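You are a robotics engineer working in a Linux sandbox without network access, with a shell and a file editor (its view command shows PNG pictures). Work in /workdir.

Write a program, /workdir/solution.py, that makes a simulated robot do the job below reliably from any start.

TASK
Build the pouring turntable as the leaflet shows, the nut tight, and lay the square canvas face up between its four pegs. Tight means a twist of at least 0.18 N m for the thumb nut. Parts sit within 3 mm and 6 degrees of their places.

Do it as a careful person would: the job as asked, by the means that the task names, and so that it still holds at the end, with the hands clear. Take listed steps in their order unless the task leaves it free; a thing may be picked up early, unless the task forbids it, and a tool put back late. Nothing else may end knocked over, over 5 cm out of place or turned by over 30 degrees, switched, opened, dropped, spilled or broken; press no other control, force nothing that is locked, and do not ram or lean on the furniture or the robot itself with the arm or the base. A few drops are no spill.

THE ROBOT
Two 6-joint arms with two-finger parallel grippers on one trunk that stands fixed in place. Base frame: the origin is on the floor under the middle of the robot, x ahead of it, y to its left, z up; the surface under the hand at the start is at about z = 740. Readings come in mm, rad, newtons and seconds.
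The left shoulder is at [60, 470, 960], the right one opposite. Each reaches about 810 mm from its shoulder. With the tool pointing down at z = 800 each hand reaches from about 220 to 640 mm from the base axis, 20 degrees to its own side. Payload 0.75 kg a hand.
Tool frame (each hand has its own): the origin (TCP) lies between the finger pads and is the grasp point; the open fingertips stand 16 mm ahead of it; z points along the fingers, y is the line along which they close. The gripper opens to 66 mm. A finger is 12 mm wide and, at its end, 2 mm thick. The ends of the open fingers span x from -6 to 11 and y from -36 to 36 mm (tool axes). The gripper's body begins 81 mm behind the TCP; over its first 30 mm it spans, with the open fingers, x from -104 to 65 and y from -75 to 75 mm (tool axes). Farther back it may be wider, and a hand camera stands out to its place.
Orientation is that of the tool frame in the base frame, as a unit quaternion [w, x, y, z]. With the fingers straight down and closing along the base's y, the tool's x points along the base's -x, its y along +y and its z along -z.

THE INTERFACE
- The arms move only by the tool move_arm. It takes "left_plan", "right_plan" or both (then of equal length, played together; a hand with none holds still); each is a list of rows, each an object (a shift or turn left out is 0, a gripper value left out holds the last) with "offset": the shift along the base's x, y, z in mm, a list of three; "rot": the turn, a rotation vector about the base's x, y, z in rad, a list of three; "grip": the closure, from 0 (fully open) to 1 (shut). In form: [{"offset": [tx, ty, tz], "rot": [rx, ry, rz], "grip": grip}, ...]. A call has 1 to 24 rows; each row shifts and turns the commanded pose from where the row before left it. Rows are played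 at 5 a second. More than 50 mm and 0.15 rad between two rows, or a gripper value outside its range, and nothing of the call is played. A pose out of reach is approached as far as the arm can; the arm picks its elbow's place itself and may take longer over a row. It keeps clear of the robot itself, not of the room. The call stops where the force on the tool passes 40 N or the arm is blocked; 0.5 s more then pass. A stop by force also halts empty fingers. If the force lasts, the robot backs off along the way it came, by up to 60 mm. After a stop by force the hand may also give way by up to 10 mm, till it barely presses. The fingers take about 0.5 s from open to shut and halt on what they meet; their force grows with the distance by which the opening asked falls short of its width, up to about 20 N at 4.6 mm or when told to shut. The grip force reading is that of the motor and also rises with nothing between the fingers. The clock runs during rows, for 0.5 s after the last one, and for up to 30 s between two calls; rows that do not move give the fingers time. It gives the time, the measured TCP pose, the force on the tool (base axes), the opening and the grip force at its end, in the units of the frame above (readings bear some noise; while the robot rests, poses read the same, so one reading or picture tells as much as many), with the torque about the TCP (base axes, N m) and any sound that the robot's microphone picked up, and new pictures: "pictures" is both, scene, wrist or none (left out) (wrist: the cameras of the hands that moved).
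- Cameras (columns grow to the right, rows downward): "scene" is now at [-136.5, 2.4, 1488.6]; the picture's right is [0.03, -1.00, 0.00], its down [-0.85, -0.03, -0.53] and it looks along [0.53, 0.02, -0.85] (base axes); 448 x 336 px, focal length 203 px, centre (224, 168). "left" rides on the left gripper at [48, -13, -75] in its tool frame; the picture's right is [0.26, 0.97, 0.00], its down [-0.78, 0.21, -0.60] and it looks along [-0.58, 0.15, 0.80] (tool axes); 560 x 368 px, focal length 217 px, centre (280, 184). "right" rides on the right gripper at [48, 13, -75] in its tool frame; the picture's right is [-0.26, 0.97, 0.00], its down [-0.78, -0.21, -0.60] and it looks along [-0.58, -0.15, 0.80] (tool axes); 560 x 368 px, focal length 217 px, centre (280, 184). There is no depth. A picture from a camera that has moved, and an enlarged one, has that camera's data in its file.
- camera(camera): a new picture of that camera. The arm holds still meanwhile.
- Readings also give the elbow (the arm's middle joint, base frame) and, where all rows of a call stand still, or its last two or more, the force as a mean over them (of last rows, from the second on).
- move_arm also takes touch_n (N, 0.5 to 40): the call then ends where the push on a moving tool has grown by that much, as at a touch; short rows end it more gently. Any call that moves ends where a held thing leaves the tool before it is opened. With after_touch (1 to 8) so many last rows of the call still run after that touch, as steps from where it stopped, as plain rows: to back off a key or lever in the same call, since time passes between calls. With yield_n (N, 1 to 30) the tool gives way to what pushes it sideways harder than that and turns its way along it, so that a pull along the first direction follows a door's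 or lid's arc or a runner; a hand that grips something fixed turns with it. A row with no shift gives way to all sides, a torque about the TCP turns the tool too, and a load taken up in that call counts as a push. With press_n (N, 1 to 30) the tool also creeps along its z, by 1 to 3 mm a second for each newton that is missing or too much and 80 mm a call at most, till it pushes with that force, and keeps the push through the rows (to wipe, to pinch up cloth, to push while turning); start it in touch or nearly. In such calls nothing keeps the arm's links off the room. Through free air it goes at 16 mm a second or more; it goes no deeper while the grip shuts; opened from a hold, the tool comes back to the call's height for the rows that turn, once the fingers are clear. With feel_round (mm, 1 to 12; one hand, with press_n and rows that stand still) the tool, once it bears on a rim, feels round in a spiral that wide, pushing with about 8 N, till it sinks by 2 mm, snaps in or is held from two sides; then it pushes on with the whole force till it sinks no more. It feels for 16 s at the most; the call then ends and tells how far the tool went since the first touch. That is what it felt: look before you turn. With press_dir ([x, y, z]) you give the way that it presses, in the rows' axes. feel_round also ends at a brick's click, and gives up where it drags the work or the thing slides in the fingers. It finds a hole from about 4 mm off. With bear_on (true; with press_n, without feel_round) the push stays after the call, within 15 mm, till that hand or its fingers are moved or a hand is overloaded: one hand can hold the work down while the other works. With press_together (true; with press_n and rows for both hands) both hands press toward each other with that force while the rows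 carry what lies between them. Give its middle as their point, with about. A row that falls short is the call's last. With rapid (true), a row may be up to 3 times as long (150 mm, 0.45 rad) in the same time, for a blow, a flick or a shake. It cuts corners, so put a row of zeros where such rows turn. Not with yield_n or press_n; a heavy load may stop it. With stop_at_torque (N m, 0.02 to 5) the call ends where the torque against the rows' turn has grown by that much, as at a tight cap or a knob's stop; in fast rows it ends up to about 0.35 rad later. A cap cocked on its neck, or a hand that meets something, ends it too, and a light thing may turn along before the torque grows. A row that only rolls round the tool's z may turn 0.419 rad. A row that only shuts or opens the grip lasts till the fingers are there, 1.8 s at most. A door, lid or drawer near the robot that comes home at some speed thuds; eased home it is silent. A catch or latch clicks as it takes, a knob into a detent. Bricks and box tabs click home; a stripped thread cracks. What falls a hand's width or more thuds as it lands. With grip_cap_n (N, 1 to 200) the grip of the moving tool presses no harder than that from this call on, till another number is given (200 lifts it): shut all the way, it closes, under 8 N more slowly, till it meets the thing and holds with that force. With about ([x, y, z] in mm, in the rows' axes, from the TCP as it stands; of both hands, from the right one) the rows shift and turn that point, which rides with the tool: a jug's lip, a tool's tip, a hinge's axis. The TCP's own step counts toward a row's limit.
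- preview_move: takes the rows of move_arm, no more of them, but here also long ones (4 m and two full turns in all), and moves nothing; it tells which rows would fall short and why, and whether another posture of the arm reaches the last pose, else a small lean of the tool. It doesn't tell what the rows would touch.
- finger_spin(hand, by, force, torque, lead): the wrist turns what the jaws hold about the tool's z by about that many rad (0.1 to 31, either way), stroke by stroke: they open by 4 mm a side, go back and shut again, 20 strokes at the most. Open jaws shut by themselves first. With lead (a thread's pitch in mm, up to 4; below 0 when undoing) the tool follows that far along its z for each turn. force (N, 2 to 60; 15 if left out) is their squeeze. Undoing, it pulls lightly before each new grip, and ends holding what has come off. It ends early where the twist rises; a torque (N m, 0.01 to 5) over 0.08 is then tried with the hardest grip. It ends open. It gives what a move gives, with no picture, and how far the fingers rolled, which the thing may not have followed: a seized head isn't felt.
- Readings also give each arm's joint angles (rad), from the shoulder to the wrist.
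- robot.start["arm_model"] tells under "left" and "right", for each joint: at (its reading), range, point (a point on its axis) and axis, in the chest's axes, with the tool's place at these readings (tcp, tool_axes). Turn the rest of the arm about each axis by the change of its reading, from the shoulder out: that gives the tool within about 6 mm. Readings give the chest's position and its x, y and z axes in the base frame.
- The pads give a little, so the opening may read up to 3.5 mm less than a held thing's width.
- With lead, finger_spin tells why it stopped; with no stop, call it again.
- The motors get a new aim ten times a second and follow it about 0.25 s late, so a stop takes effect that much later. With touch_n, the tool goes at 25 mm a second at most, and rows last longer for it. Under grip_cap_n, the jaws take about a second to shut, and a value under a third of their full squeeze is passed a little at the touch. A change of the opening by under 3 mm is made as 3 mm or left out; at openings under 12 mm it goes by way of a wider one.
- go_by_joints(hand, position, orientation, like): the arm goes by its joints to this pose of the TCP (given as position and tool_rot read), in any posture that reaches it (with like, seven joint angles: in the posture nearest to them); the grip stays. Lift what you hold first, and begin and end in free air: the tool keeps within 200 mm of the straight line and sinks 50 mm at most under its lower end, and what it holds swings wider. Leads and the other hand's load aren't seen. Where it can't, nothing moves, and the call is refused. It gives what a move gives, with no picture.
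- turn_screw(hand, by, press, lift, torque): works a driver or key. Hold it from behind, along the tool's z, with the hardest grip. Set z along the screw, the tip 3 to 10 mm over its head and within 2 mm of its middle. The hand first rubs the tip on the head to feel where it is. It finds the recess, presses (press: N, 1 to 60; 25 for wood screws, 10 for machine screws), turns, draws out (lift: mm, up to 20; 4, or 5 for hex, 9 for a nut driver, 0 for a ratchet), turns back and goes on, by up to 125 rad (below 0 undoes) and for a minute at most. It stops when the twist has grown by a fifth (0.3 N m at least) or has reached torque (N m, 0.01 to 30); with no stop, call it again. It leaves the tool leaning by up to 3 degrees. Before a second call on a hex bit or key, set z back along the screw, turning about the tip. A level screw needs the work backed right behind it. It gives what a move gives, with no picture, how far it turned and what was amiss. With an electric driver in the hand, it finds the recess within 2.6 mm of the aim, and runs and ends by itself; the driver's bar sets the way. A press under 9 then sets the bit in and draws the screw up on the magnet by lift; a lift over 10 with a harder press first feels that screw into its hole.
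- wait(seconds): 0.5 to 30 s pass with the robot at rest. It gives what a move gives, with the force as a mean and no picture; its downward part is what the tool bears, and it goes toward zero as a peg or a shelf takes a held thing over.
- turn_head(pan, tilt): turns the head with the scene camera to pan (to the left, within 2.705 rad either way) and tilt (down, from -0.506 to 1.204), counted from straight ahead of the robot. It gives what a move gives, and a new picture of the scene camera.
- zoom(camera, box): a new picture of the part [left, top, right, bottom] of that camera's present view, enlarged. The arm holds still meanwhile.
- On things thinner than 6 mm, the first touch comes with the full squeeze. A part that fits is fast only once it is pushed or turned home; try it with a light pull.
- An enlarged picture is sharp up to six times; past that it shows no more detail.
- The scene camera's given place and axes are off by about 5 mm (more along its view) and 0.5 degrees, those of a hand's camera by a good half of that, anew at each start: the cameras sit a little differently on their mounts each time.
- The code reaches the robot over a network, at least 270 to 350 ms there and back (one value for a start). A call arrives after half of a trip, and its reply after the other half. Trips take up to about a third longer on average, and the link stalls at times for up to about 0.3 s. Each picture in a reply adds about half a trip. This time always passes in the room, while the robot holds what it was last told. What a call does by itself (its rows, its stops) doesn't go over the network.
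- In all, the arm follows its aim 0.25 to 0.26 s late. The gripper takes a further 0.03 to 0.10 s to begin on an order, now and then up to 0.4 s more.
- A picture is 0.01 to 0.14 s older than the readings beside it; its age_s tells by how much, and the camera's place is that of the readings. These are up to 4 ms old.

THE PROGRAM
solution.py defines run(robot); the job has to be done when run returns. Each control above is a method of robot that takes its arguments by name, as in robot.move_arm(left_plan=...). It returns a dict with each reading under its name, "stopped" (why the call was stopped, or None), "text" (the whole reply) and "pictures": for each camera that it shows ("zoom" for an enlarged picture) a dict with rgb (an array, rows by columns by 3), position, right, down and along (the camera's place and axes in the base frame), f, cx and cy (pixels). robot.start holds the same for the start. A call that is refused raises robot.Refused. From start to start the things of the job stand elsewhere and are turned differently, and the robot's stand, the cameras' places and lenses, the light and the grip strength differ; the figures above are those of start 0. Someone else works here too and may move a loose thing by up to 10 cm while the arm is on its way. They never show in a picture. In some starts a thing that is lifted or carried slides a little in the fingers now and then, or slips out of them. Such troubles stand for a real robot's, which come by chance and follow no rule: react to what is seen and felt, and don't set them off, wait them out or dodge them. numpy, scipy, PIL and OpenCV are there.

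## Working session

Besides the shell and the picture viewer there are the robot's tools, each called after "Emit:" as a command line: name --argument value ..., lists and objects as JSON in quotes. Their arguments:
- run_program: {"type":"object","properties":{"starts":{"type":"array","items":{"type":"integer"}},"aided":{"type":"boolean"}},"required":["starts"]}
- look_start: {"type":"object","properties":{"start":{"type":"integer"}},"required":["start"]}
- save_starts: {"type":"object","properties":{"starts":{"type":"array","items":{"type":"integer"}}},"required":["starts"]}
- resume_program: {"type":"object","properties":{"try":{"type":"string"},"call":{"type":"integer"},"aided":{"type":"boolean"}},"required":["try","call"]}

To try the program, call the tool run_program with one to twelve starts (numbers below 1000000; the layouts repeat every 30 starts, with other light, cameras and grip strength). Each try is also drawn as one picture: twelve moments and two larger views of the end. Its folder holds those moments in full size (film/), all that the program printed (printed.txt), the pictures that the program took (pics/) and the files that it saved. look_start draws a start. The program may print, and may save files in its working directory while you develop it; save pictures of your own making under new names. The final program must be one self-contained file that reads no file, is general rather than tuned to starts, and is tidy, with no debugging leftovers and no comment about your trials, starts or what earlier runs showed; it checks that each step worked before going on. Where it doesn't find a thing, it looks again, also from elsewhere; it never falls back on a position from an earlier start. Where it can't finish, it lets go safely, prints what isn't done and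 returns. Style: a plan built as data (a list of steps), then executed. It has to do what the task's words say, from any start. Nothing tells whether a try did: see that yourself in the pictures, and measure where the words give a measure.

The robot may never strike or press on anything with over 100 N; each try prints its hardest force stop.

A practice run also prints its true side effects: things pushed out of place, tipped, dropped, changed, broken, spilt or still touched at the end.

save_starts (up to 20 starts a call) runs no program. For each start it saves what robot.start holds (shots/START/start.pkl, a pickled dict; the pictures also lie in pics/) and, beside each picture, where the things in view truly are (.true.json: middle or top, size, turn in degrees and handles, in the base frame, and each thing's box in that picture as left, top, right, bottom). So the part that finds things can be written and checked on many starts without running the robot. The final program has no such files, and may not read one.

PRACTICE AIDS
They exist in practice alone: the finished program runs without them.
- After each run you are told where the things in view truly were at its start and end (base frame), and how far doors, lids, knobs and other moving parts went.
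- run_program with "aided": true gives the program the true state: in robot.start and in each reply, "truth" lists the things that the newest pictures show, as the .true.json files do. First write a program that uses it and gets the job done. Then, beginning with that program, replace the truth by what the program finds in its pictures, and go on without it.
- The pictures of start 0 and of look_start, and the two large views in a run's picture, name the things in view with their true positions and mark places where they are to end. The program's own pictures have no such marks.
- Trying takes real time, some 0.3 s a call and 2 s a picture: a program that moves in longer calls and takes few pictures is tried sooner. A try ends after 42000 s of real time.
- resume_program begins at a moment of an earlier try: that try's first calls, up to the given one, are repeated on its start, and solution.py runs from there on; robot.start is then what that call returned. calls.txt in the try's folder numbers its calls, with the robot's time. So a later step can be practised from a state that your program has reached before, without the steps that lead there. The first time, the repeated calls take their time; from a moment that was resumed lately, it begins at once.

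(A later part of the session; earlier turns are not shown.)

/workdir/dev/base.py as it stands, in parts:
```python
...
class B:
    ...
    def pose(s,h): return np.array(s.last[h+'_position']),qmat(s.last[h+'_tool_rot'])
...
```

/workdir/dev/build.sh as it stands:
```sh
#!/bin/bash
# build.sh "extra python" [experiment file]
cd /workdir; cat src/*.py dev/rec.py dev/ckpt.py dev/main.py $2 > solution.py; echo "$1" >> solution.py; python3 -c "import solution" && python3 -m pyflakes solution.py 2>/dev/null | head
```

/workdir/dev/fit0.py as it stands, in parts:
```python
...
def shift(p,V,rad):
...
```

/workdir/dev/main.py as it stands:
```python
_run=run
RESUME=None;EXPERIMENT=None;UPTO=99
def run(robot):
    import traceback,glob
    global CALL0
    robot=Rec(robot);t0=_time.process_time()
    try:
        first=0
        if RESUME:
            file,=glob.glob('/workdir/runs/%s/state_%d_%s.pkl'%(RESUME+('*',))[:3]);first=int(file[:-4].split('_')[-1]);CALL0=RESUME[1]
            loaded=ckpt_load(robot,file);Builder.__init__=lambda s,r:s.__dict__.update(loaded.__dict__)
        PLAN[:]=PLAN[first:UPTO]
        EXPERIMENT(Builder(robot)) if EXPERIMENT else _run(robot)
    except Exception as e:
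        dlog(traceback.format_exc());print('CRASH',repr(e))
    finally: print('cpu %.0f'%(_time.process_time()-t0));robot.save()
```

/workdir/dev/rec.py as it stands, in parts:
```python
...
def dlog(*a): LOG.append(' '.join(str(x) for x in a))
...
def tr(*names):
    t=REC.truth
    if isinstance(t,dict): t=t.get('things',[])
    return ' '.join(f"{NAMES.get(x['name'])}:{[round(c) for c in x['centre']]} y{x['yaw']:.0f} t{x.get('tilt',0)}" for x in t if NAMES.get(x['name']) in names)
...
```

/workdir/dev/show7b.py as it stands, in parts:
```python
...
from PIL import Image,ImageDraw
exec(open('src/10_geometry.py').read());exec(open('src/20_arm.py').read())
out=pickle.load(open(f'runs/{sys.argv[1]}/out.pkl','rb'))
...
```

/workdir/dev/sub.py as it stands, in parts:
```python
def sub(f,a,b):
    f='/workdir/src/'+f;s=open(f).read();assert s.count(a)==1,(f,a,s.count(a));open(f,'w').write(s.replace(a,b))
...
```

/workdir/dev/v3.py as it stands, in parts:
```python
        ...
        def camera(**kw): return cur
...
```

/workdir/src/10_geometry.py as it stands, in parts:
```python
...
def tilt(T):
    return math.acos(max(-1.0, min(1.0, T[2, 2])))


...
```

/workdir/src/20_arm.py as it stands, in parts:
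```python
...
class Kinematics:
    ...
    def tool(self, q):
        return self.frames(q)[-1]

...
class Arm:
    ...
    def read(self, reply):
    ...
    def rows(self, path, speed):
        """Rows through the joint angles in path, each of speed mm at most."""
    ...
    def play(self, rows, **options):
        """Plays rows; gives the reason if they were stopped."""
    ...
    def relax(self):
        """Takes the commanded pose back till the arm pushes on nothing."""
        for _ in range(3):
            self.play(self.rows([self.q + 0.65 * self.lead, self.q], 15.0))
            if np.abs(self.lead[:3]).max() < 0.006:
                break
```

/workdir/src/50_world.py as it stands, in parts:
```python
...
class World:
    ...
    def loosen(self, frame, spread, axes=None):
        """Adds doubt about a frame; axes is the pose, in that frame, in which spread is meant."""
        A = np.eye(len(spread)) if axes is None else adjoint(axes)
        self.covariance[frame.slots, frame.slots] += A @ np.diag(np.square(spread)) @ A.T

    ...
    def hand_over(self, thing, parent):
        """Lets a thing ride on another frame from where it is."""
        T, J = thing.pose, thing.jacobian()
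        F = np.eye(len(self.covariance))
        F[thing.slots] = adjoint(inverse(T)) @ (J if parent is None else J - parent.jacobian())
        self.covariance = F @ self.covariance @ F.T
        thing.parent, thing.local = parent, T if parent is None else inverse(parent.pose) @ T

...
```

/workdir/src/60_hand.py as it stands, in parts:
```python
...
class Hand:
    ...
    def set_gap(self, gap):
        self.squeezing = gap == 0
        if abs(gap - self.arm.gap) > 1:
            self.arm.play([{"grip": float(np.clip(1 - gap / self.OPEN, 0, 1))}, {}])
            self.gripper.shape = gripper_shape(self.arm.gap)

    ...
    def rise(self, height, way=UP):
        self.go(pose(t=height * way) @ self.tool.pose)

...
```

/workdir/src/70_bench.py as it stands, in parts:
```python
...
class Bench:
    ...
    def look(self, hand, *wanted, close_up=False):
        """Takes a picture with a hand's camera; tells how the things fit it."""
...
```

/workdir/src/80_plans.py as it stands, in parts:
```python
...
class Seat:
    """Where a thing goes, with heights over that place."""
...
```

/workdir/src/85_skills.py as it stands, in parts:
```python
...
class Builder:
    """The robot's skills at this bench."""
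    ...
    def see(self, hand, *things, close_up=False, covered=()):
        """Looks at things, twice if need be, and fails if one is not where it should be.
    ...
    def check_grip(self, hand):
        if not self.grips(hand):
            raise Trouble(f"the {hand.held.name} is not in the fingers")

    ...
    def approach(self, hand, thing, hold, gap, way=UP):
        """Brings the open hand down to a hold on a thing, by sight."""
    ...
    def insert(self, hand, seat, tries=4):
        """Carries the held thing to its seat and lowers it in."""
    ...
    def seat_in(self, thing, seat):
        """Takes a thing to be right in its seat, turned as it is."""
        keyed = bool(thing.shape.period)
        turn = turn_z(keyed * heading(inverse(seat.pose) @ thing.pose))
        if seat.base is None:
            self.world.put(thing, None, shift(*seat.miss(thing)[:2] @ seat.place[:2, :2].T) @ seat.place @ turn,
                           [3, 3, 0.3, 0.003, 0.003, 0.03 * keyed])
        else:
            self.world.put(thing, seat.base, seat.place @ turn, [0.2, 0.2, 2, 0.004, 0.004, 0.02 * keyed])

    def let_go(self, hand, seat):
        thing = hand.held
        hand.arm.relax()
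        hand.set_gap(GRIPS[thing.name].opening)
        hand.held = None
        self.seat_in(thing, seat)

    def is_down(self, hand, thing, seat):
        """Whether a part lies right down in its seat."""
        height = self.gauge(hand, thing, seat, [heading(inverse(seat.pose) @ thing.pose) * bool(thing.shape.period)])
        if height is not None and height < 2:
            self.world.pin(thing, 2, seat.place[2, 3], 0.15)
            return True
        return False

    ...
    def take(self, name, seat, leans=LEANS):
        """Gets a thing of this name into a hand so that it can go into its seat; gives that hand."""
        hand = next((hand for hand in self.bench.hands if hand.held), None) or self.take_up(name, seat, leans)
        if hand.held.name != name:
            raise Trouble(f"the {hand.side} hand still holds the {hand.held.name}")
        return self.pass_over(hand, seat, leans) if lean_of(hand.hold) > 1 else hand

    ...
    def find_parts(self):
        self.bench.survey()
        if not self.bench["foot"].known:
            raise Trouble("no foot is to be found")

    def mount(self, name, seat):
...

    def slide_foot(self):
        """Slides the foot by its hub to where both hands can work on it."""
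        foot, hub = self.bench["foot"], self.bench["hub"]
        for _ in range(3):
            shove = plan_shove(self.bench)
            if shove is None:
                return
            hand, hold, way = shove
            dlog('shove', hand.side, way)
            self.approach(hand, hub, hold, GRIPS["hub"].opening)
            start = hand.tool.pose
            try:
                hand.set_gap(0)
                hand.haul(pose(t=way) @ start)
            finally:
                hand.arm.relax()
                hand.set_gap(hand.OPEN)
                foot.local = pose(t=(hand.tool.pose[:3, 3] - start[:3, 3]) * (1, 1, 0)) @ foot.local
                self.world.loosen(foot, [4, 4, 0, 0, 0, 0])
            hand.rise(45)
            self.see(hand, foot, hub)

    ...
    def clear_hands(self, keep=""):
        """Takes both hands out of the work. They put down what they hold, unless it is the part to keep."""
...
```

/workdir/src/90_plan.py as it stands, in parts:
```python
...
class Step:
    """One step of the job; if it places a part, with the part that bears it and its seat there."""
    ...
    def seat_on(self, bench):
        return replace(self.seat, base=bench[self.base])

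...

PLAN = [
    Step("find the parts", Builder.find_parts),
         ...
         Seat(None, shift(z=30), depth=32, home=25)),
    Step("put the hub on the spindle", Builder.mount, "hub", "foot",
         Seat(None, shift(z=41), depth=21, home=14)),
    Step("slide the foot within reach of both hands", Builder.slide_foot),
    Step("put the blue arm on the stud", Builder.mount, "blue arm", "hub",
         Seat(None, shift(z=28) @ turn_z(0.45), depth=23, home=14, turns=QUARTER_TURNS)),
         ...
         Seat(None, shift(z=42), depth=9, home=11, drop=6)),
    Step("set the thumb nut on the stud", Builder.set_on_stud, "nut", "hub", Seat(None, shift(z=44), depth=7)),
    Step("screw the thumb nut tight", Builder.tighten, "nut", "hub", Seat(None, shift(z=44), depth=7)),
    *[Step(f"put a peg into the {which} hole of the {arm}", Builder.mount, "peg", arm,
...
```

```bash
cd /workdir && for f in runs/05[5-9]*/log.txt runs/06*/log.txt runs/070*/log.txt; do awk -v f=$f '/^== /{on=($0 ~ /put the washer/)} on && /lower|miss|felt|gauge|TROUBLE|press down/{ if(!p){print "## " f; p=1}; print substr($0,1,150)}' $f; done | grep -v "gauge washer.*NONE" | sed 's/gauge washer \[[^]]*\]/gauge/' | head -150
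```

```text
## runs/055_start16/log.txt
   lower 3 | 8.7 e1.4 F4 | 4.3 e0.7 F2
   miss [-0.06 -0.61  4.21]
   gauge [ 0.32 -0.41  0.92] (0.1,2.3,0.7)
## runs/055_start30/log.txt
   lower 3 | 9.3 e1.4 F3 | 6.5 e0.5 F2
   miss [-0.52 -0.31  6.34]
   gauge [-0.3  -0.39  0.81] (0.8,-3.3,1.3)
## runs/055_start31/log.txt
   lower 3 | 9.6 e1.3 F1 | 9.1 e1.5 F6 | 4.7 e0.6 F2
   miss [-0.44  0.43  4.57]
   gauge [-0.52  0.08  0.81] (-3.1,-1.0,1.0)
## runs/055_start32/log.txt
   lower 3 | 10.0 e0.3 F3 | 7.4 e0.5 F2 | 5.9 e0.6 F3
   miss [-0.39  0.04  5.68]
   gauge [0.09 0.23 0.36] (-2.5,5.3,0.3)
## runs/055_start33/log.txt
   lower 1 | 8.5 e0.6 F2 | 8.3 e1.4 F6
   miss [0.94 0.95 8.15]
   lower 2 | 10.2 e0.5 F4 | 6.9 e0.7 F2 | 5.3 e0.7 F7
   miss [0.41 0.2  5.34]
   gauge [-0.15  0.29  0.96] (-3.1,-0.2,1.3)
## runs/055_start39/log.txt
   lower 3 | 10.3 e1.5 F4 | 10.3 e1.6 F6
   miss [0.16 0.92 9.55]
   gauge [ 0.09 -0.43  0.76] (0.4,-2.1,1.0)
## runs/055_start44/log.txt
   lower 3 | 9.0 e0.7 F3 | 5.1 e1.0 F2
   miss [-0.   -0.75  5.22]
   gauge [-0.41  0.01  0.6 ] (1.7,-0.6,0.8)
## runs/055_start45/log.txt
   lower 3 | 9.7 e0.5 F2 | 7.8 e0.3 F2 | 5.8 e0.7 F3
   miss [0.33 0.84 5.54]
   gauge [ 0.1  -0.23  0.01] (-2.3,-0.8,-0.4)
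## runs/055_start46/log.txt
   lower 1 | 9.9 e0.6 F3 | 7.2 e0.6 F3 | 4.4 e0.9 F3
   miss [-0.51 -0.65  4.35]
   gauge [-0.1   0.1   0.44] (-1.4,0.7,0.2)
## runs/055_start47/log.txt
   lower 3 | 9.4 e0.9 F3 | 8.0 e0.7 F7 | 4.5 e1.1 F3
   miss [-0.91 -0.11  4.64]
   gauge [-0.47 -0.39 -0.08] (0.4,0.5,0.2)
## runs/056_start33/log.txt
   lower 3 | 11.2 e2.0 F3 | 9.0 e0.6 F4 | 8.9 e1.5 F7
   miss [0.   0.63 8.77]
   gauge [-0.21 -0.56  0.64] (-3.7,-0.2,0.8)
## runs/056_start66/log.txt
   lower 1 | 8.5 e0.5 F6
   miss [ 0.36 -0.03  8.18]
   gauge [-0.39 -0.48  0.9 ] (-4.2,-1.9,1.1)
## runs/056_start67/log.txt
   lower 2 | 8.2 e1.7 F3 | 4.6 e1.5 F1
   miss [-0.54 -0.62  4.03]
   gauge [-0.17 -0.11  0.43] (-5.7,-0.5,0.4)
## runs/056_start68/log.txt
   lower 1 | 9.2 e0.4 F1 | 9.3 e1.8 F4
   miss [0.57 1.39 8.98]
   lower 4 | 9.8 e0.2 F3 | 8.3 e0.2 F2 | 6.5 e0.8 F3
   miss [0.9  0.27 5.95]
   gauge [ 0.27 -0.05  0.75] (-3.2,1.2,0.9)
## runs/056_start70/log.txt
   lower 3 | 8.2 e1.1 F3 | 6.3 e1.0 F3
   miss [-0.12 -1.07  5.9 ]
   gauge [-0.21 -0.19  0.86] (-6.1,-3.3,0.8)
## runs/056_start71/log.txt
   lower 3 | 8.5 e0.7 F3 | 5.9 e1.0 F4
   miss [-0.23 -0.87  5.78]
   gauge [-0.23 -0.05  0.07] (2.8,-1.8,0.3)
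## runs/056_start72/log.txt
   lower 1 | 10.0 e0.2 F4 | 7.6 e0.4 F3 | 6.3 e0.2 F4
   miss [-0.07  0.02  6.43]
   gauge [ 0.54 -0.4   0.83] (-3.4,-2.0,1.1)
## runs/056_start73/log.txt
   lower 1 | 11.0 e0.1 F3 | 8.6 e0.2 F2 | 4.9 e0.2 F2
   miss [ 0.08 -0.15  4.78]
   gauge [-0.9   0.08  0.31] (-0.5,-0.4,0.2)
## runs/057_start60/log.txt
   lower 3 | 8.3 e0.6 F2 | 7.1 e0.6 F3 | 6.5 e0.3 F3
   miss [-0.21  0.17  6.18]
   gauge [ 0.18 -0.32 -5.68] (-1.1,-1.5,1.4)
## runs/057_start61/log.txt
   lower 3 | 10.2 e0.4 F4 | 9.9 e0.6 F9
   miss [0.12 0.41 9.66]
   gauge [-0.26 -0.43  0.03] (-0.5,1.9,0.3)
## runs/057_start62/log.txt
   lower 2 | 11.1 e0.3 F4 | 9.0 e0.7 F2 | 7.1 e0.3 F3 | 6.6 e0.6 F5
   miss [-0.06  0.57  6.48]
   gauge [ 0.08 -0.01  0.19] (-6.5,2.6,0.2)
## runs/057_start63/log.txt
   lower 2 | 9.1 e0.5 F3 | 8.5 e0.9 F3 | 4.4 e0.5 F3
   miss [ 0.14 -0.17  4.51]
   gauge [-0.4  -0.22  0.18] (-2.6,-0.6,0.3)
## runs/057_start64/log.txt
   lower 4 | 9.8 e0.8 F4 | 7.7 e0.5 F4 | 7.6 e0.4 F8
   miss [0.05 0.52 8.23]
   gauge [-0.06 -0.24  0.7 ] (-0.1,-1.8,0.8)
## runs/057_start65/log.txt
   lower 1 | 12.9 e1.9 F2 | 9.9 e1.5 F3 | 8.4 e1.0 F2 | 5.9 e0.2 F4
   miss [-0.33 -0.35  6.22]
   gauge [-0.34 -0.41  0.04] (2.2,-3.1,0.4)
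## runs/057_start68/log.txt
   lower 3 | 9.7 e0.1 F2 | 6.3 e0.1 F2
   miss [-0.09  0.06  6.12]
   gauge [ 0.01 -0.32  0.57] (-1.6,0.7,0.6)
## runs/057_start69/log.txt
   lower 4 | 11.2 e1.7 F2 | 9.7 e0.7 F2 | 9.7 e0.7 F5 | 9.6 e0.9 F8
   miss [ 0.44 -0.23  8.37]
   gauge [-0.1 -0.6  0.5] (0.3,-1.5,0.8)
## runs/057_start73/log.txt
!! TROUBLE the washer is not where it should be
   lower 3 | 10.5 e0.4 F3 | 9.7 e0.7 F6 | 9.6 e0.7 F7
   miss [0.22 0.3  9.64]
   gauge [-0.    0.04  0.85] (0.7,-0.1,0.8)
## runs/057_start74/log.txt
   lower 3 | 8.8 e0.1 F3 | 6.3 e0.1 F5
   miss [-0.04 -0.05  6.05]
   gauge [ 0.14 -0.39  1.45] (1.2,-0.1,1.5)
## runs/060_start48/log.txt
   lower 3 | 9.0 e0.5 F3 | 7.4 e0.9 F3 | 6.1 e0.9 F4
   miss [-0.56  0.65  5.8 ]
   gauge [-0.22  0.02  0.88] (-9.2,-3.8,1.0)
## runs/060_start49/log.txt
   lower 3 | 10.3 e0.3 F4 | 9.1 e0.4 F7 | 9.0 e0.4 F8
   miss [0.17 0.02 8.97]
   gauge [-0.39 -0.5   1.22] (-0.4,-3.4,1.6)
## runs/060_start60/log.txt
   lower 3 | 7.9 e1.0 F2 | 6.6 e1.1 F2 | 5.7 e0.2 F4
   miss [ 0.26 -0.07  5.36]
   gauge [ 0.13 -0.52  0.82] (-0.7,-1.5,1.1)
## runs/060_start64/log.txt
   lower 3 | 9.3 e1.2 F3 | 9.3 e1.6 F6
   miss [0.18 1.08 8.91]
   gauge [-0.52 -0.07  0.43] (-2.9,-2.7,0.3)
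## runs/060_start75/log.txt
   lower 4 | 10.7 e0.5 F3 | 8.6 e0.5 F5 | 8.5 e0.5 F6
   miss [-0.19 -0.35  8.45]
   gauge [ 0.42 -0.51  0.65] (-1.5,-1.0,0.1)
## runs/060_start76/log.txt
   lower 4 | 9.6 e0.9 F3 | 6.6 e0.6 F2
   miss [ 0.5  -0.32  6.54]
   gauge [-0.04 -0.21  0.2 ] (-1.7,-0.8,-0.1)
## runs/060_start77/log.txt
   lower 2 | 10.6 e0.4 F4 | 7.1 e0.6 F3 | 6.2 e0.6 F3
   miss [-0.66  0.2   5.48]
   gauge [-0.43  0.01  0.79] (-0.5,0.4,1.0)
## runs/060_start78/log.txt
   lower 4 | 9.3 e0.2 F3 | 8.0 e1.1 F4 | 4.9 e0.6 F3
   miss [ 0.25 -0.46  5.6 ]
   gauge [ 0.02 -0.02  0.76] (-4.6,1.7,0.9)
## runs/060_start79/log.txt
```

```bash
cd /workdir && cat > solution.py <<'EOF'
SIDE = "right"
def run(robot):
    def show(tag, r):
        t = robot.camera(camera=SIDE).get("truth")
        t = t.get("things", t) if isinstance(t, dict) else t
        print(tag, r.get("clock"), r.get(SIDE + "_position"), r.get(SIDE + "_force"), r.get(SIDE + "_finger_gap"), r.get("stopped"),
              [(a["centre"], a.get("tilt")) for a in t if any(w in a["name"] for w in ("hub", "steel washer"))])
    show("start", robot.start)
    print(robot.start["right_tool_rot"])
    robot.zoom(camera=SIDE, box=[190, 120, 370, 238])
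    r = robot.move_arm(right_plan=[{}], feel_round=3, press_n=3, press_dir=[0, 0, -1])
    show("feel", r); print(r["text"][:300])
    robot.zoom(camera=SIDE, box=[190, 120, 370, 238])
EOF
```

```text
(no output)
```

Emit:
resume_program --try "069_start110" --call 234 --aided true

```text
start 110: the program ran to its end; ended at 368 s after 5 calls; force stops 0; side effects: spin washer is still touched; picture: runs/082_start110/film.png
truly, at the start (base frame, mm): spindle foot middle [426.0, 43.0, 771.0], turned 96.0 degrees; thrust bearing middle [316.0, 211.0, 745.0], turned -129.0 degrees; turntable hub middle [577.0, 56.0, 765.0], turned -91.0 degrees; blue cross arm middle [477.0, -347.0, 747.0], turned -175.0 degrees; pink cross arm middle [323.0, -181.0, 747.0], turned -97.0 degrees; steel washer middle [579.0, -129.0, 757.0], turned -76.0 degrees; canvas peg middle [407.0, -80.0, 763.0], turned -87.0 degrees; canvas peg middle [411.0, -135.0, 763.0], turned -87.0 degrees; canvas peg middle [414.0, -190.0, 763.0], turned -87.0 degrees; canvas peg middle [417.0, -245.0, 763.0], turned -87.0 degrees; square blank canvas middle [508.0, 270.0, 788.0], turned -117.0 degrees; thumb nut middle [560.0, -191.0, 751.0], turned 17.0 degrees; peg block middle [412.0, -162.0, 748.0], turned -87.0 degrees; washer board middle [586.0, -158.0, 748.0], turned -76.0 degrees
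truly, at the end (base frame, mm): spindle foot middle [327.0, 33.0, 771.0], turned 95.0 degrees; turntable hub middle [328.0, 33.0, 807.0], turned -131.0 degrees; blue cross arm middle [328.0, 33.0, 816.0], turned 26.0 degrees; pink cross arm middle [328.0, 33.0, 816.0], turned 117.0 degrees; steel washer middle [328.0, 32.0, 827.0], turned -23.0 degrees; canvas peg middle [411.0, -135.0, 763.0], turned -87.0 degrees; canvas peg middle [414.0, -190.0, 763.0], turned -87.0 degrees; canvas peg middle [417.0, -245.0, 763.0], turned -87.0 degrees; square blank canvas middle [508.0, 270.0, 788.0], turned -117.0 degrees; peg block middle [412.0, -162.0, 748.0], turned -87.0 degrees; canvas stand block middle [508.0, 270.0, 760.0], turned -117.0 degrees; leaflet middle [780.0, 30.0, 873.0], turned -79.0 degrees
start 357.8 [324.5, 34.3, 848.7] [-1.4, -1.1, 7.2] 21.2 None [([327.0, 33.0, 807.0], 0), ([328.0, 35.0, 833.0], 2)]
[0.183, -0.685, 0.685, 0.169]
feel 366.9 [324.2, 30.4, 842.5] [-0.1, 0.8, 1.1] 21.2 stopped in row 1 (right hand): it sank and bears again, or is held from two sides; the commanded pose is now the measured one [([328.0, 33.0, 807.0], 1), ([328.0, 32.0, 827.0], 2)]
clock: 366.9
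left_position: [328.5, 451.1, 985.3]
left_tool_rot: [0.0, -0.002, 1.0, 0.019]
left_force: [0.4, 0.3, 0.0]
left_mean force: [0.06, -0.01, -0.06]
left_torque: [-0.06, -0.04, -0.01]
left_finger_gap: 65.7
left_grip_force: 0.1
left_joint angles: [0.099, -0.258, 0.0, 2.101, -0.04, 1.304, 0.11
```

```bash
cd /workdir && for f in runs/0[2-7]*/log.txt; do awk -v f=$f '/^== /{on=($0 ~ /put the washer/)} on && /lower|miss|felt|gauge|TROUBLE|press down|STOPPED/{ buf=buf "\n" substr($0,1,170)} on && /felt|press down/{hit=1} END{if(hit) print "## " f buf}' $f; done | sed 's/gauge washer \[[^]]*\]/gauge/' | head -90; grep -n "washer.*home" src_0*/90_plan.py src_0*/9*.py | cut -c1-160 | sort -u | head; grep -n -A1 "put the washer" src_042/9*.py src_046/9*.py src_048/9*.py | cut -c1-170
```

```text
## runs/029_start4/log.txt
   lower 3 | 9.2 e0.2 F3 | 9.2 e0.7 F6 | 8.7 e1.4 F9
#222 STOPPED stopped in row 1 (right hand): it sank and bears again, or is held from two sides; the commanded pose is now the measured one
   felt [1.12 0.68 6.67]
   lower 3 | 8.1 e3.2 F-2 | 8.2 e3.5 F0 | 7.8 e1.6 F0 | 6.5 e0.5 F0 | 6.4 e0.5 F3
   lower 1 | 8.3 e1.3 F3 | 8.0 e0.6 F6
#243 STOPPED stopped in row 1 (right hand): it sank and bears again, or is held from two sides; the commanded pose is now the measured one
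   felt [ 0.24 -0.35  6.54]
   lower 1 | 6.7 e0.4 F2 | 6.7 e1.0 F4 | 6.5 e1.9 F4 | 6.3 e2.0 F7
!! TROUBLE the right hand does not reach there
!! TROUBLE the washer is not in the fingers
!! TROUBLE no washer is to be found
!! TROUBLE no washer is to be found
!! TROUBLE no washer is to be found
!! TROUBLE no washer is to be found
## runs/034_start3/log.txt
   lower 2 | 9.0 e1.4 F2 | 9.0 e0.8 F5
   miss [0.03 0.61 8.48]
press down
## runs/042_start6/log.txt
   lower 4 | 7.4 e0.3 F2 | 7.2 e0.3 F2 | 4.4 e1.2 F1
   miss [-0.45 -0.55  4.38]
   gauge NONE washer:[361, 10, 824] y-52 t0
press down
   gauge [ 0.09 -0.07  1.32] (-3.0,3.4,1.3)
## runs/046_start12/log.txt
   lower 1 | 10.6 e1.5 F3
   miss [ 0.44  2.48 10.59]
   gauge NONE washer:[292, 36, 824] y-25 t0
press down
   gauge [ 0.08 -0.34  0.96] (-3.1,0.0,1.3)
## runs/046_start13/log.txt
   lower 3 | 10.0 e0.6 F2 | 9.0 e0.8 F4 | 9.1 e1.2 F5 | 9.0 e1.2 F7
   miss [-0.54  2.17  9.35]
   gauge NONE washer:[296, 75, 831] y-66 t35
press down
#251 STOPPED stopped in row 1 (left hand): it sank and bears again, or is held from two sides; the commanded pose is now the measured one
   gauge [-0.21 -0.51  1.29] (-2.1,-1.7,1.2)
## runs/047_start12/log.txt
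   lower 3 | 10.4 e1.8 F2 | 9.8 e1.8 F3 | 9.3 e2.4 F7
   miss [-0.67  3.49  9.53]
   lower 3 | 9.3 e0.6 F3 | 9.3 e0.4 F5 | 9.3 e1.7 F6
   miss [-0.51  2.85  9.17]
   gauge NONE washer:[299, 42, 824] y-8 t0
press down
   gauge [-0.36 -0.05  0.54] (-2.5,0.9,0.9)
## runs/047_start19/log.txt
   lower 4 | 9.7 e1.5 F7
   miss [0.44 2.42 9.86]
   gauge NONE washer:[362, 5, 831] y-52 t35
press down
   gauge NONE washer:[364, 4, 831] y-57 t38
!! TROUBLE the washer is not right down
!! TROUBLE no washer is to be found
!! TROUBLE no washer is to be found
!! TROUBLE no washer is to be found
!! TROUBLE no washer is to be found
!! TROUBLE no washer is to be found
src_042/90_plan.py:38:    Step("put the washer on the stud", Builder.mount, "washer", "hub",
src_042/90_plan.py-39-         Seat(None, shift(z=42), depth=9, home=11, drop=6)),
--
src_046/90_plan.py:38:    Step("put the washer on the stud", Builder.mount, "washer", "hub",
src_046/90_plan.py-39-         Seat(None, shift(z=42), depth=9, home=11, drop=6)),
--
src_048/90_plan.py:38:    Step("put the washer on the stud", Builder.mount, "washer", "hub",
src_048/90_plan.py-39-         Seat(None, shift(z=42), depth=9, home=11, drop=6)),
```

```bash
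cd /workdir && cat dev/sub.py && python3 - <<'EOF'
exec(open('/workdir/dev/sub.py').read())
sub('20_arm.py','''        """Takes the commanded pose back till the arm pushes on nothing."""
        for _ in range(3):
            self.play(self.rows([self.q + 0.65 * self.lead, self.q], 15.0))
            if np.abs(self.lead[:3]).max() < 0.006:
                break
''','''        """Takes the commanded pose back till the arm pushes on nothing. A hard push reads less than it is."""
        for n in range(8):
            self.play(self.rows([self.q + 0.65 * self.lead, self.q], 15.0))
            if np.abs(self.lead[:3]).max() < (0.006 if n < 2 else 0.012):
                break
''')
sub('85_skills.py','''        if seat.base is None:
            self.see(hand, thing)
        elif not self.is_down(hand, thing, seat):
            height''','''        if seat.base is None:
            self.see(hand, thing)
        else:
            self.confirm(hand, thing, seat)

    def confirm(self, hand, thing, seat):
        """Makes sure that a part lies right down in its seat."""
        if not self.is_down(hand, thing, seat):
            height''')
sub('85_skills.py','''    def slide_foot(self):
        """Slides the foot by its hub to where both hands can work on it."""
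        foot, hub = self.bench["foot"], self.bench["hub"]
''','''    def slide_foot(self, name, seat):
        """Slides the foot by its hub to where both hands can work on it."""
        foot, hub = seat.base, self.bench[name]
''')
sub('85_skills.py','''            self.approach(hand, hub, hold, GRIPS["hub"].opening)
''','''            self.approach(hand, hub, hold, GRIPS[name].opening)
''')
sub('85_skills.py','''                hand.arm.relax()
                hand.set_gap(hand.OPEN)
                foot.local = pose(t=(hand.tool.pose[:3, 3] - start[:3, 3]) * (1, 1, 0)) @ foot.local
                self.world.loosen(foot, [4, 4, 0, 0, 0, 0])
            hand.rise(45)
            self.see(hand, foot, hub)
''','''                hand.arm.relax()
                foot.local = pose(t=(hand.tool.pose[:3, 3] - start[:3, 3]) * (1, 1, 0)) @ foot.local
                self.world.loosen(foot, [4, 4, 0, 0, 0, 0])
                hand.set_gap(GRIPS[name].width)     # the hub, which rides up a little, slides down again
                hand.arm.relax()
                hand.set_gap(hand.OPEN)
            hand.rise(45)
            self.see(hand, foot, hub)
            self.confirm(hand, hub, seat)
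''')
sub('90_plan.py','''PLAN = [''','''HUB_SEAT = Seat(None, shift(z=41), depth=21, home=14)
NUT_SEAT = Seat(None, shift(z=44), depth=7)

PLAN = [''')
sub('90_plan.py','''    Step("put the hub on the spindle", Builder.mount, "hub", "foot",
         Seat(None, shift(z=41), depth=21, home=14)),
    Step("slide the foot within reach of both hands", Builder.slide_foot),
''','''    Step("put the hub on the spindle", Builder.mount, "hub", "foot", HUB_SEAT),
    Step("slide the foot within reach of both hands", Builder.slide_foot, "hub", "foot", HUB_SEAT),
''')
sub('90_plan.py','''"nut", "hub", Seat(None, shift(z=44), depth=7)),
    Step("screw the thumb nut tight", Builder.tighten, "nut", "hub", Seat(None, shift(z=44), depth=7)),''','''"nut", "hub", NUT_SEAT),
    Step("screw the thumb nut tight", Builder.tighten, "nut", "hub", NUT_SEAT),''')
sub('90_plan.py','depth=9, home=11, drop=6','depth=9, home=7, drop=6')
EOF
ls runs/*/state_*_6.pkl | tail -30; ls runs/*/state_*_3.pkl | tail -8
```

```text
def sub(f,a,b):
    f='/workdir/src/'+f;s=open(f).read();assert s.count(a)==1,(f,a,s.count(a));open(f,'w').write(s.replace(a,b))
def between(f,a,b,new):
    f='/workdir/src/'+f;s=open(f).read();i=s.index(a);j=s.index(b,i) if b else len(s);open(f,'w').write(s[:i]+new+s[j:])
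runs/057_start61/state_193_6.pkl
runs/057_start62/state_210_6.pkl
runs/057_start63/state_216_6.pkl
runs/057_start64/state_324_6.pkl
runs/057_start65/state_192_6.pkl
runs/057_start68/state_245_6.pkl
runs/057_start69/state_214_6.pkl
runs/057_start73/state_255_6.pkl
runs/057_start73/state_269_6.pkl
runs/057_start74/state_240_6.pkl
runs/060_start48/state_203_6.pkl
runs/060_start49/state_218_6.pkl
runs/060_start60/state_276_6.pkl
runs/060_start64/state_218_6.pkl
runs/060_start75/state_209_6.pkl
runs/060_start76/state_230_6.pkl
runs/060_start77/state_189_6.pkl
runs/060_start78/state_243_6.pkl
runs/060_start79/state_197_6.pkl
runs/060_start90/state_230_6.pkl
runs/060_start91/state_232_6.pkl
runs/060_start92/state_194_6.pkl
runs/066_start20/state_214_6.pkl
runs/066_start23/state_216_6.pkl
runs/067_start20/state_193_6.pkl
runs/067_start21/state_250_6.pkl
runs/067_start23/state_212_6.pkl
runs/067_start24/state_199_6.pkl
runs/070_start110/state_202_6.pkl
runs/070_start111/state_501_6.pkl
runs/066_start20/state_105_3.pkl
runs/066_start23/state_121_3.pkl
runs/067_start20/state_96_3.pkl
runs/067_start21/state_106_3.pkl
runs/067_start23/state_114_3.pkl
runs/067_start24/state_102_3.pkl
runs/070_start110/state_104_3.pkl
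runs/070_start111/state_117_3.pkl
```

```bash
cd /workdir && cat > dev/ex20.py <<'EOF'

def _washer_inserts(B):
    rng = np.random.default_rng(int(B.bench["foot"].pose[0, 3]))
    step = PLAN[0]; seat = step.seat_on(B.bench)
    hand = B.take("washer", seat)
    for n in range(6):
        a, r = rng.uniform(0, 6.28), rng.uniform(1.2, 2.2)
        biased = replace(seat, place=shift(r * math.cos(a), r * math.sin(a)) @ seat.place)
        dlog('== bias %.1f %.1f' % (r, a))
        try:
            B.insert(hand, biased, tries=2)
            ok = 'in'
        except Trouble as e:
            ok = str(e)
        B.bench.look(hand)
        dlog('RESULT', ok, tr('washer', 'hub'), 'gap', hand.arm.gap, 'local', hand.held.local[:3, 3], round(tilt(hand.held.pose), 2))
        hand.rise(30)
        B.check_grip(hand)
    B.put(hand, seat)
    dlog('RESULT final', tr('washer', 'hub'))
EXPERIMENT = _washer_inserts
EOF
dev/build.sh "RESUME=('070_start110',202)" dev/ex20.py
```

```text
(no output)
```

Emit:
resume_program --try "070_start110" --call 202 --aided true

```text
start 110: the program ran to its end; ended at 548 s after 133 calls; force stops 0; side effects: none; picture: runs/083_start110/film.png
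truly, at the start (base frame, mm): spindle foot middle [426.0, 43.0, 771.0], turned 96.0 degrees; thrust bearing middle [316.0, 211.0, 745.0], turned -129.0 degrees; turntable hub middle [577.0, 56.0, 765.0], turned -91.0 degrees; blue cross arm middle [477.0, -347.0, 747.0], turned -175.0 degrees; pink cross arm middle [323.0, -181.0, 747.0], turned -97.0 degrees; steel washer middle [579.0, -129.0, 757.0], turned -76.0 degrees; canvas peg middle [407.0, -80.0, 763.0], turned -87.0 degrees; canvas peg middle [411.0, -135.0, 763.0], turned -87.0 degrees; canvas peg middle [414.0, -190.0, 763.0], turned -87.0 degrees; canvas peg middle [417.0, -245.0, 763.0], turned -87.0 degrees; square blank canvas middle [508.0, 270.0, 788.0], turned -117.0 degrees; thumb nut middle [560.0, -191.0, 751.0], turned 17.0 degrees; peg block middle [412.0, -162.0, 748.0], turned -87.0 degrees; washer board middle [586.0, -158.0, 748.0], turned -76.0 degrees
truly, at the end (base frame, mm): spindle foot middle [327.0, 31.0, 771.0], turned 95.0 degrees; thrust bearing middle [327.0, 31.0, 775.0], turned 19.0 degrees; turntable hub middle [327.0, 31.0, 806.0], turned -138.0 degrees; blue cross arm middle [327.0, 30.0, 816.0], turned 27.0 degrees; pink cross arm middle [327.0, 30.0, 816.0], turned 116.0 degrees; steel washer middle [327.0, 31.0, 824.0], turned -75.0 degrees; canvas peg middle [407.0, -80.0, 763.0], turned -87.0 degrees; canvas peg middle [411.0, -135.0, 763.0], turned -87.0 degrees; canvas peg middle [414.0, -190.0, 763.0], turned -87.0 degrees; canvas peg middle [417.0, -245.0, 763.0], turned -87.0 degrees; square blank canvas middle [508.0, 270.0, 788.0], turned -117.0 degrees; peg block middle [412.0, -162.0, 748.0], turned -87.0 degrees; canvas stand block middle [508.0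, 270.0, 760.0], turned -117.0 degrees; washer board middle [586.0, -158.0, 748.0], turned -76.0 degrees
cpu 6
```

```bash
cd /workdir; grep -E "^==|lower|felt|miss|RESULT|STOPPED|gauge|Trace|Error" runs/083_start110/log.txt | sed 's/stopped in row 1 //; s/; the commanded.*//' | cut -c1-200
```

```text
== bias 1.7 0.3
   lower 1 | 8.6 e0.4 F3 | 8.5 e0.7 F5
#26 STOPPED (right hand): it sank and bears again, or is held from two sides
   felt [-1.61 -1.85  5.07]
   lower 1
   miss [-1.21 -1.13  5.12]
RESULT in hub:[327, 30, 807] y-137 t2 washer:[327, 29, 829] y-82 t1 gap 21.2 local [ 1.94 -0.02 13.47] 0.03
== bias 2.1 5.5
   lower 2 | 8.4 e0.5 F4 | 8.4 e0.4 F5
   felt [-2.74  0.35  4.93]
   lower 2
   miss [-2.18  0.72  5.03]
RESULT in hub:[326, 31, 807] y-137 t1 washer:[325, 31, 829] y-84 t1 gap 21.2 local [ 1.8  -0.05 13.63] 0.04
== bias 1.9 2.8
   lower 3 | 8.5 e1.7 F2 | 8.1 e1.5 F4 | 8.2 e2.1 F4 | 8.2 e2.8 F8
#59 STOPPED (right hand): it sank and bears again, or is held from two sides
   felt [-0.15 -2.57  4.58]
   lower 3
   miss [ 0.8  -1.87  5.24]
RESULT in hub:[326, 31, 807] y-137 t2 washer:[325, 30, 830] y-68 t2 gap 21.2 local [ 1.71 -0.06 13.56] 0.05
== bias 1.8 2.9
   lower 2 | 9.2 e0.7 F5 | 9.2 e0.4 F6
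   felt [ 1.94 -0.17  5.01]
   lower 2
   miss [ 1.91 -0.19  5.02]
RESULT in hub:[327, 31, 807] y-137 t0 washer:[326, 32, 829] y-83 t1 gap 21.2 local [ 1.74 -0.08 13.46] 0.03
== bias 1.5 2.2
   lower 3 | 8.9 e0.3 F3 | 8.9 e2.3 F4 | 9.0 e2.6 F7
#96 STOPPED (right hand): it sank and bears again, or is held from two sides
   felt [ 1.71 -0.05  5.09]
   lower 3
   miss [ 1.45 -0.77  4.83]
RESULT in hub:[327, 32, 807] y-138 t1 washer:[327, 33, 829] y-68 t1 gap 21.2 local [ 1.74 -0.09 13.48] 0.02
== bias 1.5 3.8
   lower 3 | 9.6 e0.5 F3 | 7.4 e0.9 F3 | 5.8 e0.5 F3
   miss [0.97 0.07 6.02]
RESULT in hub:[327, 31, 807] y-138 t1 washer:[326, 30, 830] y-68 t1 gap 21.2 local [ 1.69 -0.09 13.49] 0.02
   lower 2 | 8.7 e0.9 F3 | 7.7 e0.1 F5 | 4.6 e0.2 F4
   miss [0.02 0.36 4.97]
   gauge washer [0.81 0.81 0.82 0.  ] [-0.4   0.14  0.56] (0.0,0.7,0.9)
RESULT final hub:[327, 31, 806] y-138 t0 washer:[327, 31, 824] y-75 t0
```

```bash
cd /workdir && cat > dev/ex21.py <<'EOF'

def _washer_hangs(B):
    rng = np.random.default_rng(SEED)
    step = PLAN[0]; seat = step.seat_on(B.bench); washer = B.bench["washer"]
    for n in range(ROUNDS):
        hand = B.take("washer", seat)
        a, r = rng.uniform(0, 6.28), rng.uniform(2.0, 2.8)
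        biased = replace(seat, place=shift(r * math.cos(a), r * math.sin(a)) @ seat.place, home=11, drop=9.5, depth=12)
        dlog('== bias %.1f %.1f' % (r, a))
        B.insert(hand, biased, tries=2)
        B.let_go(hand, seat)
        hand.rise(seat.depth + 25)
        B.bench.look(hand)
        dlog('RESULT released', tr('washer', 'hub'))
        for k in range(4):
            try:
                if k == 0:
                    B.confirm(hand, washer, seat)
                else:
                    B.clear_hands(keep="washer"); B.find_parts(); B.mount("washer", seat)
                dlog('RESULT ok', k, tr('washer', 'hub'))
                break
            except Trouble as e:
                dlog('RESULT trouble', k, e, tr('washer', 'hub'))
        else:
            return
        if n < ROUNDS - 1:
            B.world.hand_over(washer, None)
EXPERIMENT = _washer_hangs
EOF
dev/build.sh "RESUME=('070_start110',202);SEED=1;ROUNDS=5" dev/ex21.py
```

```text
(no output)
```

Emit:
resume_program --try "070_start110" --call 202 --aided true

```text
start 110: the program ran to its end; ended at 805 s after 344 calls; force stops 0; side effects: none; picture: runs/084_start110/film.png
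truly, at the start (base frame, mm): spindle foot middle [426.0, 43.0, 771.0], turned 96.0 degrees; thrust bearing middle [316.0, 211.0, 745.0], turned -129.0 degrees; turntable hub middle [577.0, 56.0, 765.0], turned -91.0 degrees; blue cross arm middle [477.0, -347.0, 747.0], turned -175.0 degrees; pink cross arm middle [323.0, -181.0, 747.0], turned -97.0 degrees; steel washer middle [579.0, -129.0, 757.0], turned -76.0 degrees; canvas peg middle [407.0, -80.0, 763.0], turned -87.0 degrees; canvas peg middle [411.0, -135.0, 763.0], turned -87.0 degrees; canvas peg middle [414.0, -190.0, 763.0], turned -87.0 degrees; canvas peg middle [417.0, -245.0, 763.0], turned -87.0 degrees; square blank canvas middle [508.0, 270.0, 788.0], turned -117.0 degrees; thumb nut middle [560.0, -191.0, 751.0], turned 17.0 degrees; peg block middle [412.0, -162.0, 748.0], turned -87.0 degrees; washer board middle [586.0, -158.0, 748.0], turned -76.0 degrees
truly, at the end (base frame, mm): spindle foot middle [327.0, 31.0, 771.0], turned 95.0 degrees; turntable hub middle [327.0, 31.0, 806.0], turned -139.0 degrees; blue cross arm middle [327.0, 30.0, 816.0], turned 22.0 degrees; pink cross arm middle [327.0, 30.0, 816.0], turned 113.0 degrees; steel washer middle [328.0, 31.0, 824.0], turned 106.0 degrees; canvas peg middle [407.0, -80.0, 763.0], turned -87.0 degrees; canvas peg middle [411.0, -135.0, 763.0], turned -87.0 degrees; canvas peg middle [414.0, -190.0, 763.0], turned -87.0 degrees; canvas peg middle [417.0, -245.0, 763.0], turned -87.0 degrees; square blank canvas middle [508.0, 270.0, 788.0], turned -117.0 degrees; thumb nut middle [560.0, -191.0, 751.0], turned 17.0 degrees; peg block middle [412.0, -162.0, 748.0], turned -87.0 degrees; canvas stand block middle [508.0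, 270.0, 760.0], turned -117.0 degrees; washer board middle [586.0, -158.0, 748.0], turned -76.0 degrees; leaflet middle [780.0, 30.0, 873.0], turned -79.0 degrees
cpu 37
```

```bash
cd /workdir; grep -E "^==|lower|felt|miss|RESULT|STOPPED|gauge|Trace|Error|press|discover washer|^move|merit" runs/084_start110/log.txt | sed 's/stopped in row 1 //; s/; the commanded.*//' | cut -c1-200
```

```text
move washer right 1.42 lean 0.45
== bias 2.8 3.2
   lower 3 | 13.5 e0.3 F4 | 10.9 e0.9 F4 | 9.9 e0.3 F4
   miss [-0.06 -0.02  9.98]
RESULT released hub:[327, 31, 806] y-137 t0 washer:[323, 31, 831] y-28 t38
   gauge washer [0. 0. 0. 0.] NONE washer:[323, 31, 831] y-28 t38
   gauge washer [0. 0. 0. 0.] NONE washer:[323, 31, 831] y-28 t38
  merit 0.7 tilt 32
  discover washer [324.  31. 831.] (0.3,-0.2,0.3) (83, 0):0.25! (83, 1):0.70
RESULT trouble 0 the washer did not stay in its place hub:[327, 31, 806] y-137 t0 washer:[323, 31, 831] y-28 t38
   gauge washer [0. 0. 0. 0.] NONE washer:[323, 31, 831] y-28 t38
  merit 0.68 tilt 32
  discover washer [324.  31. 830.] (0.8,0.3,0.1) (83, 0):0.23! (83, 1):0.68
move washer left 0.38 lean 0.15
   lower 2 | 9.2 e0.6 F2 | 7.4 e0.2 F2 | 6.4 e0.1 F5
   miss [-0.15 -0.17  6.31]
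   gauge washer [0.81 0.81 0.81 0.4 ] [-0.05 -0.38 -0.43] (-0.1,0.6,-0.4)
RESULT ok 1 hub:[327, 31, 806] y-136 t0 washer:[327, 30, 824] y94 t0
move washer left 1.0 lean 0.0
== bias 2.8 0.9
   lower 3 | 10.7 e1.6 F2 | 10.2 e1.2 F2 | 10.1 e1.2 F7
   miss [ 0.52 -1.05  9.75]
RESULT released hub:[327, 31, 806] y-138 t0 washer:[329, 33, 831] y103 t39
   gauge washer [0. 0. 0. 0.] NONE washer:[329, 33, 831] y103 t39
   gauge washer [0. 0. 0. 0.] NONE washer:[329, 33, 831] y103 t39
  merit 0.78 tilt 32
  discover washer [329.  31. 831.] (0.0,-1.2,0.7) (83, 0):0.30 (83, 1):0.78
RESULT trouble 0 the washer did not stay in its place hub:[327, 31, 806] y-138 t0 washer:[329, 33, 831] y103 t39
   gauge washer [0. 0. 0. 0.] NONE washer:[329, 33, 831] y103 t39
  merit 0.77 tilt 32
  discover washer [328.  32. 831.] (-0.4,-0.8,0.5) (83, 0):0.24! (83, 1):0.77
move washer left 0.36 lean 0.15
   lower 3 | 8.3 e0.5 F2 | 7.5 e2.3 F3 | 6.4 e1.1 F7
   miss [ 0.51 -1.03  5.66]
   gauge washer [0.77 0.77 0.77 0.77] [ 0.24 -0.09  1.06] (1.3,-0.4,0.8)
RESULT ok 1 hub:[327, 31, 806] y-137 t0 washer:[326, 31, 824] y16 t0
move washer left 0.9 lean 0.0
== bias 2.3 2.0
   lower 3 | 13.1 e0.3 F3 | 11.2 e0.1 F3 | 9.5 e0.2 F6
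   miss [ 0.03 -0.35  9.4 ]
RESULT released hub:[327, 31, 806] y-137 t0 washer:[326, 30, 824] y7 t0
   gauge washer [0.8  0.79 0.79 0.38] [-0.62 -0.55  1.  ] (0.7,-0.1,0.7)
RESULT ok 0 hub:[327, 31, 806] y-137 t0 washer:[326, 30, 824] y7 t0
move washer left 0.89 lean 0.0
== bias 2.3 5.2
   lower 3 | 14.0 e0.2 F3 | 11.7 e0.4 F3 | 8.8 e0.4 F4
   miss [ 0.76 -0.65  9.22]
RESULT released hub:[326, 31, 806] y-137 t0 washer:[328, 29, 831] y10 t35
   gauge washer [0. 0. 0. 0.] NONE washer:[328, 29, 831] y10 t35
   gauge washer [0. 0. 0. 0.] NONE washer:[328, 29, 831] y10 t35
  merit 0.73 tilt 32
  discover washer [329.  29. 830.] (1.2,-0.1,0.1) (83, 0):0.23! (83, 1):0.73
RESULT trouble 0 the washer did not stay in its place hub:[326, 31, 806] y-137 t0 washer:[328, 29, 831] y10 t35
   gauge washer [0. 0. 0. 0.] NONE washer:[328, 29, 831] y10 t35
  merit 0.77 tilt 32
  discover washer [329.  30. 830.] (1.2,0.3,0.0) (83, 0):0.25! (83, 1):0.77
move washer right 0.69 lean 0.15
   lower 3 | 8.8 e1.4 F2 | 6.1 e0.3 F2
   miss [-1.98  0.79  8.04]
   lower 4 | 10.0 e0.5 F3 | 7.8 e0.4 F4 | 7.3 e0.5 F7 | 4.9 e0.1 F3
   miss [ 0.04 -0.05  5.38]
   gauge washer [0. 0. 0. 0.] NONE washer:[326, 32, 824] y108 t0
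   gauge washer [0.43 0.4  0.41 0.44] NONE washer:[326, 32, 824] y108 t0
  discover washer None  
RESULT trouble 1 the washer did not stay in its place hub:[326, 31, 806] y-137 t0 washer:[326, 32, 824] y108 t0
  merit 0.76 tilt 0
  discover washer [327.  32. 823.] (0.8,0.1,-0.1) (15, 0):0.22 (83, 0):0.76
   gauge washer [0.   0.86 0.   0.  ] [-0.92  0.48  0.45] (0.4,-0.0,0.3)
RESULT ok 2 hub:[326, 31, 806] y-137 t0 washer:[326, 32, 824] y108 t0
  merit 0.82 tilt 1
  discover washer [326.  32. 823.] (0.3,0.2,0.2) (83, 0):0.82 (83, 1):0.66
move washer left 0.97 lean 0.0
== bias 2.0 3.5
   lower 3 | 12.8 e0.4 F4 | 10.9 e0.3 F3 | 9.2 e0.2 F5
   miss [0.54 0.47 9.48]
RESULT released hub:[327, 31, 806] y-139 t0 washer:[328, 31, 824] y106 t0
   gauge washer [0.82 0.81 0.81 0.8 ] [0.57 0.46 1.4 ] (-0.1,0.3,1.2)
RESULT ok 0 hub:[327, 31, 806] y-139 t0 washer:[328, 31, 824] y106 t0
```

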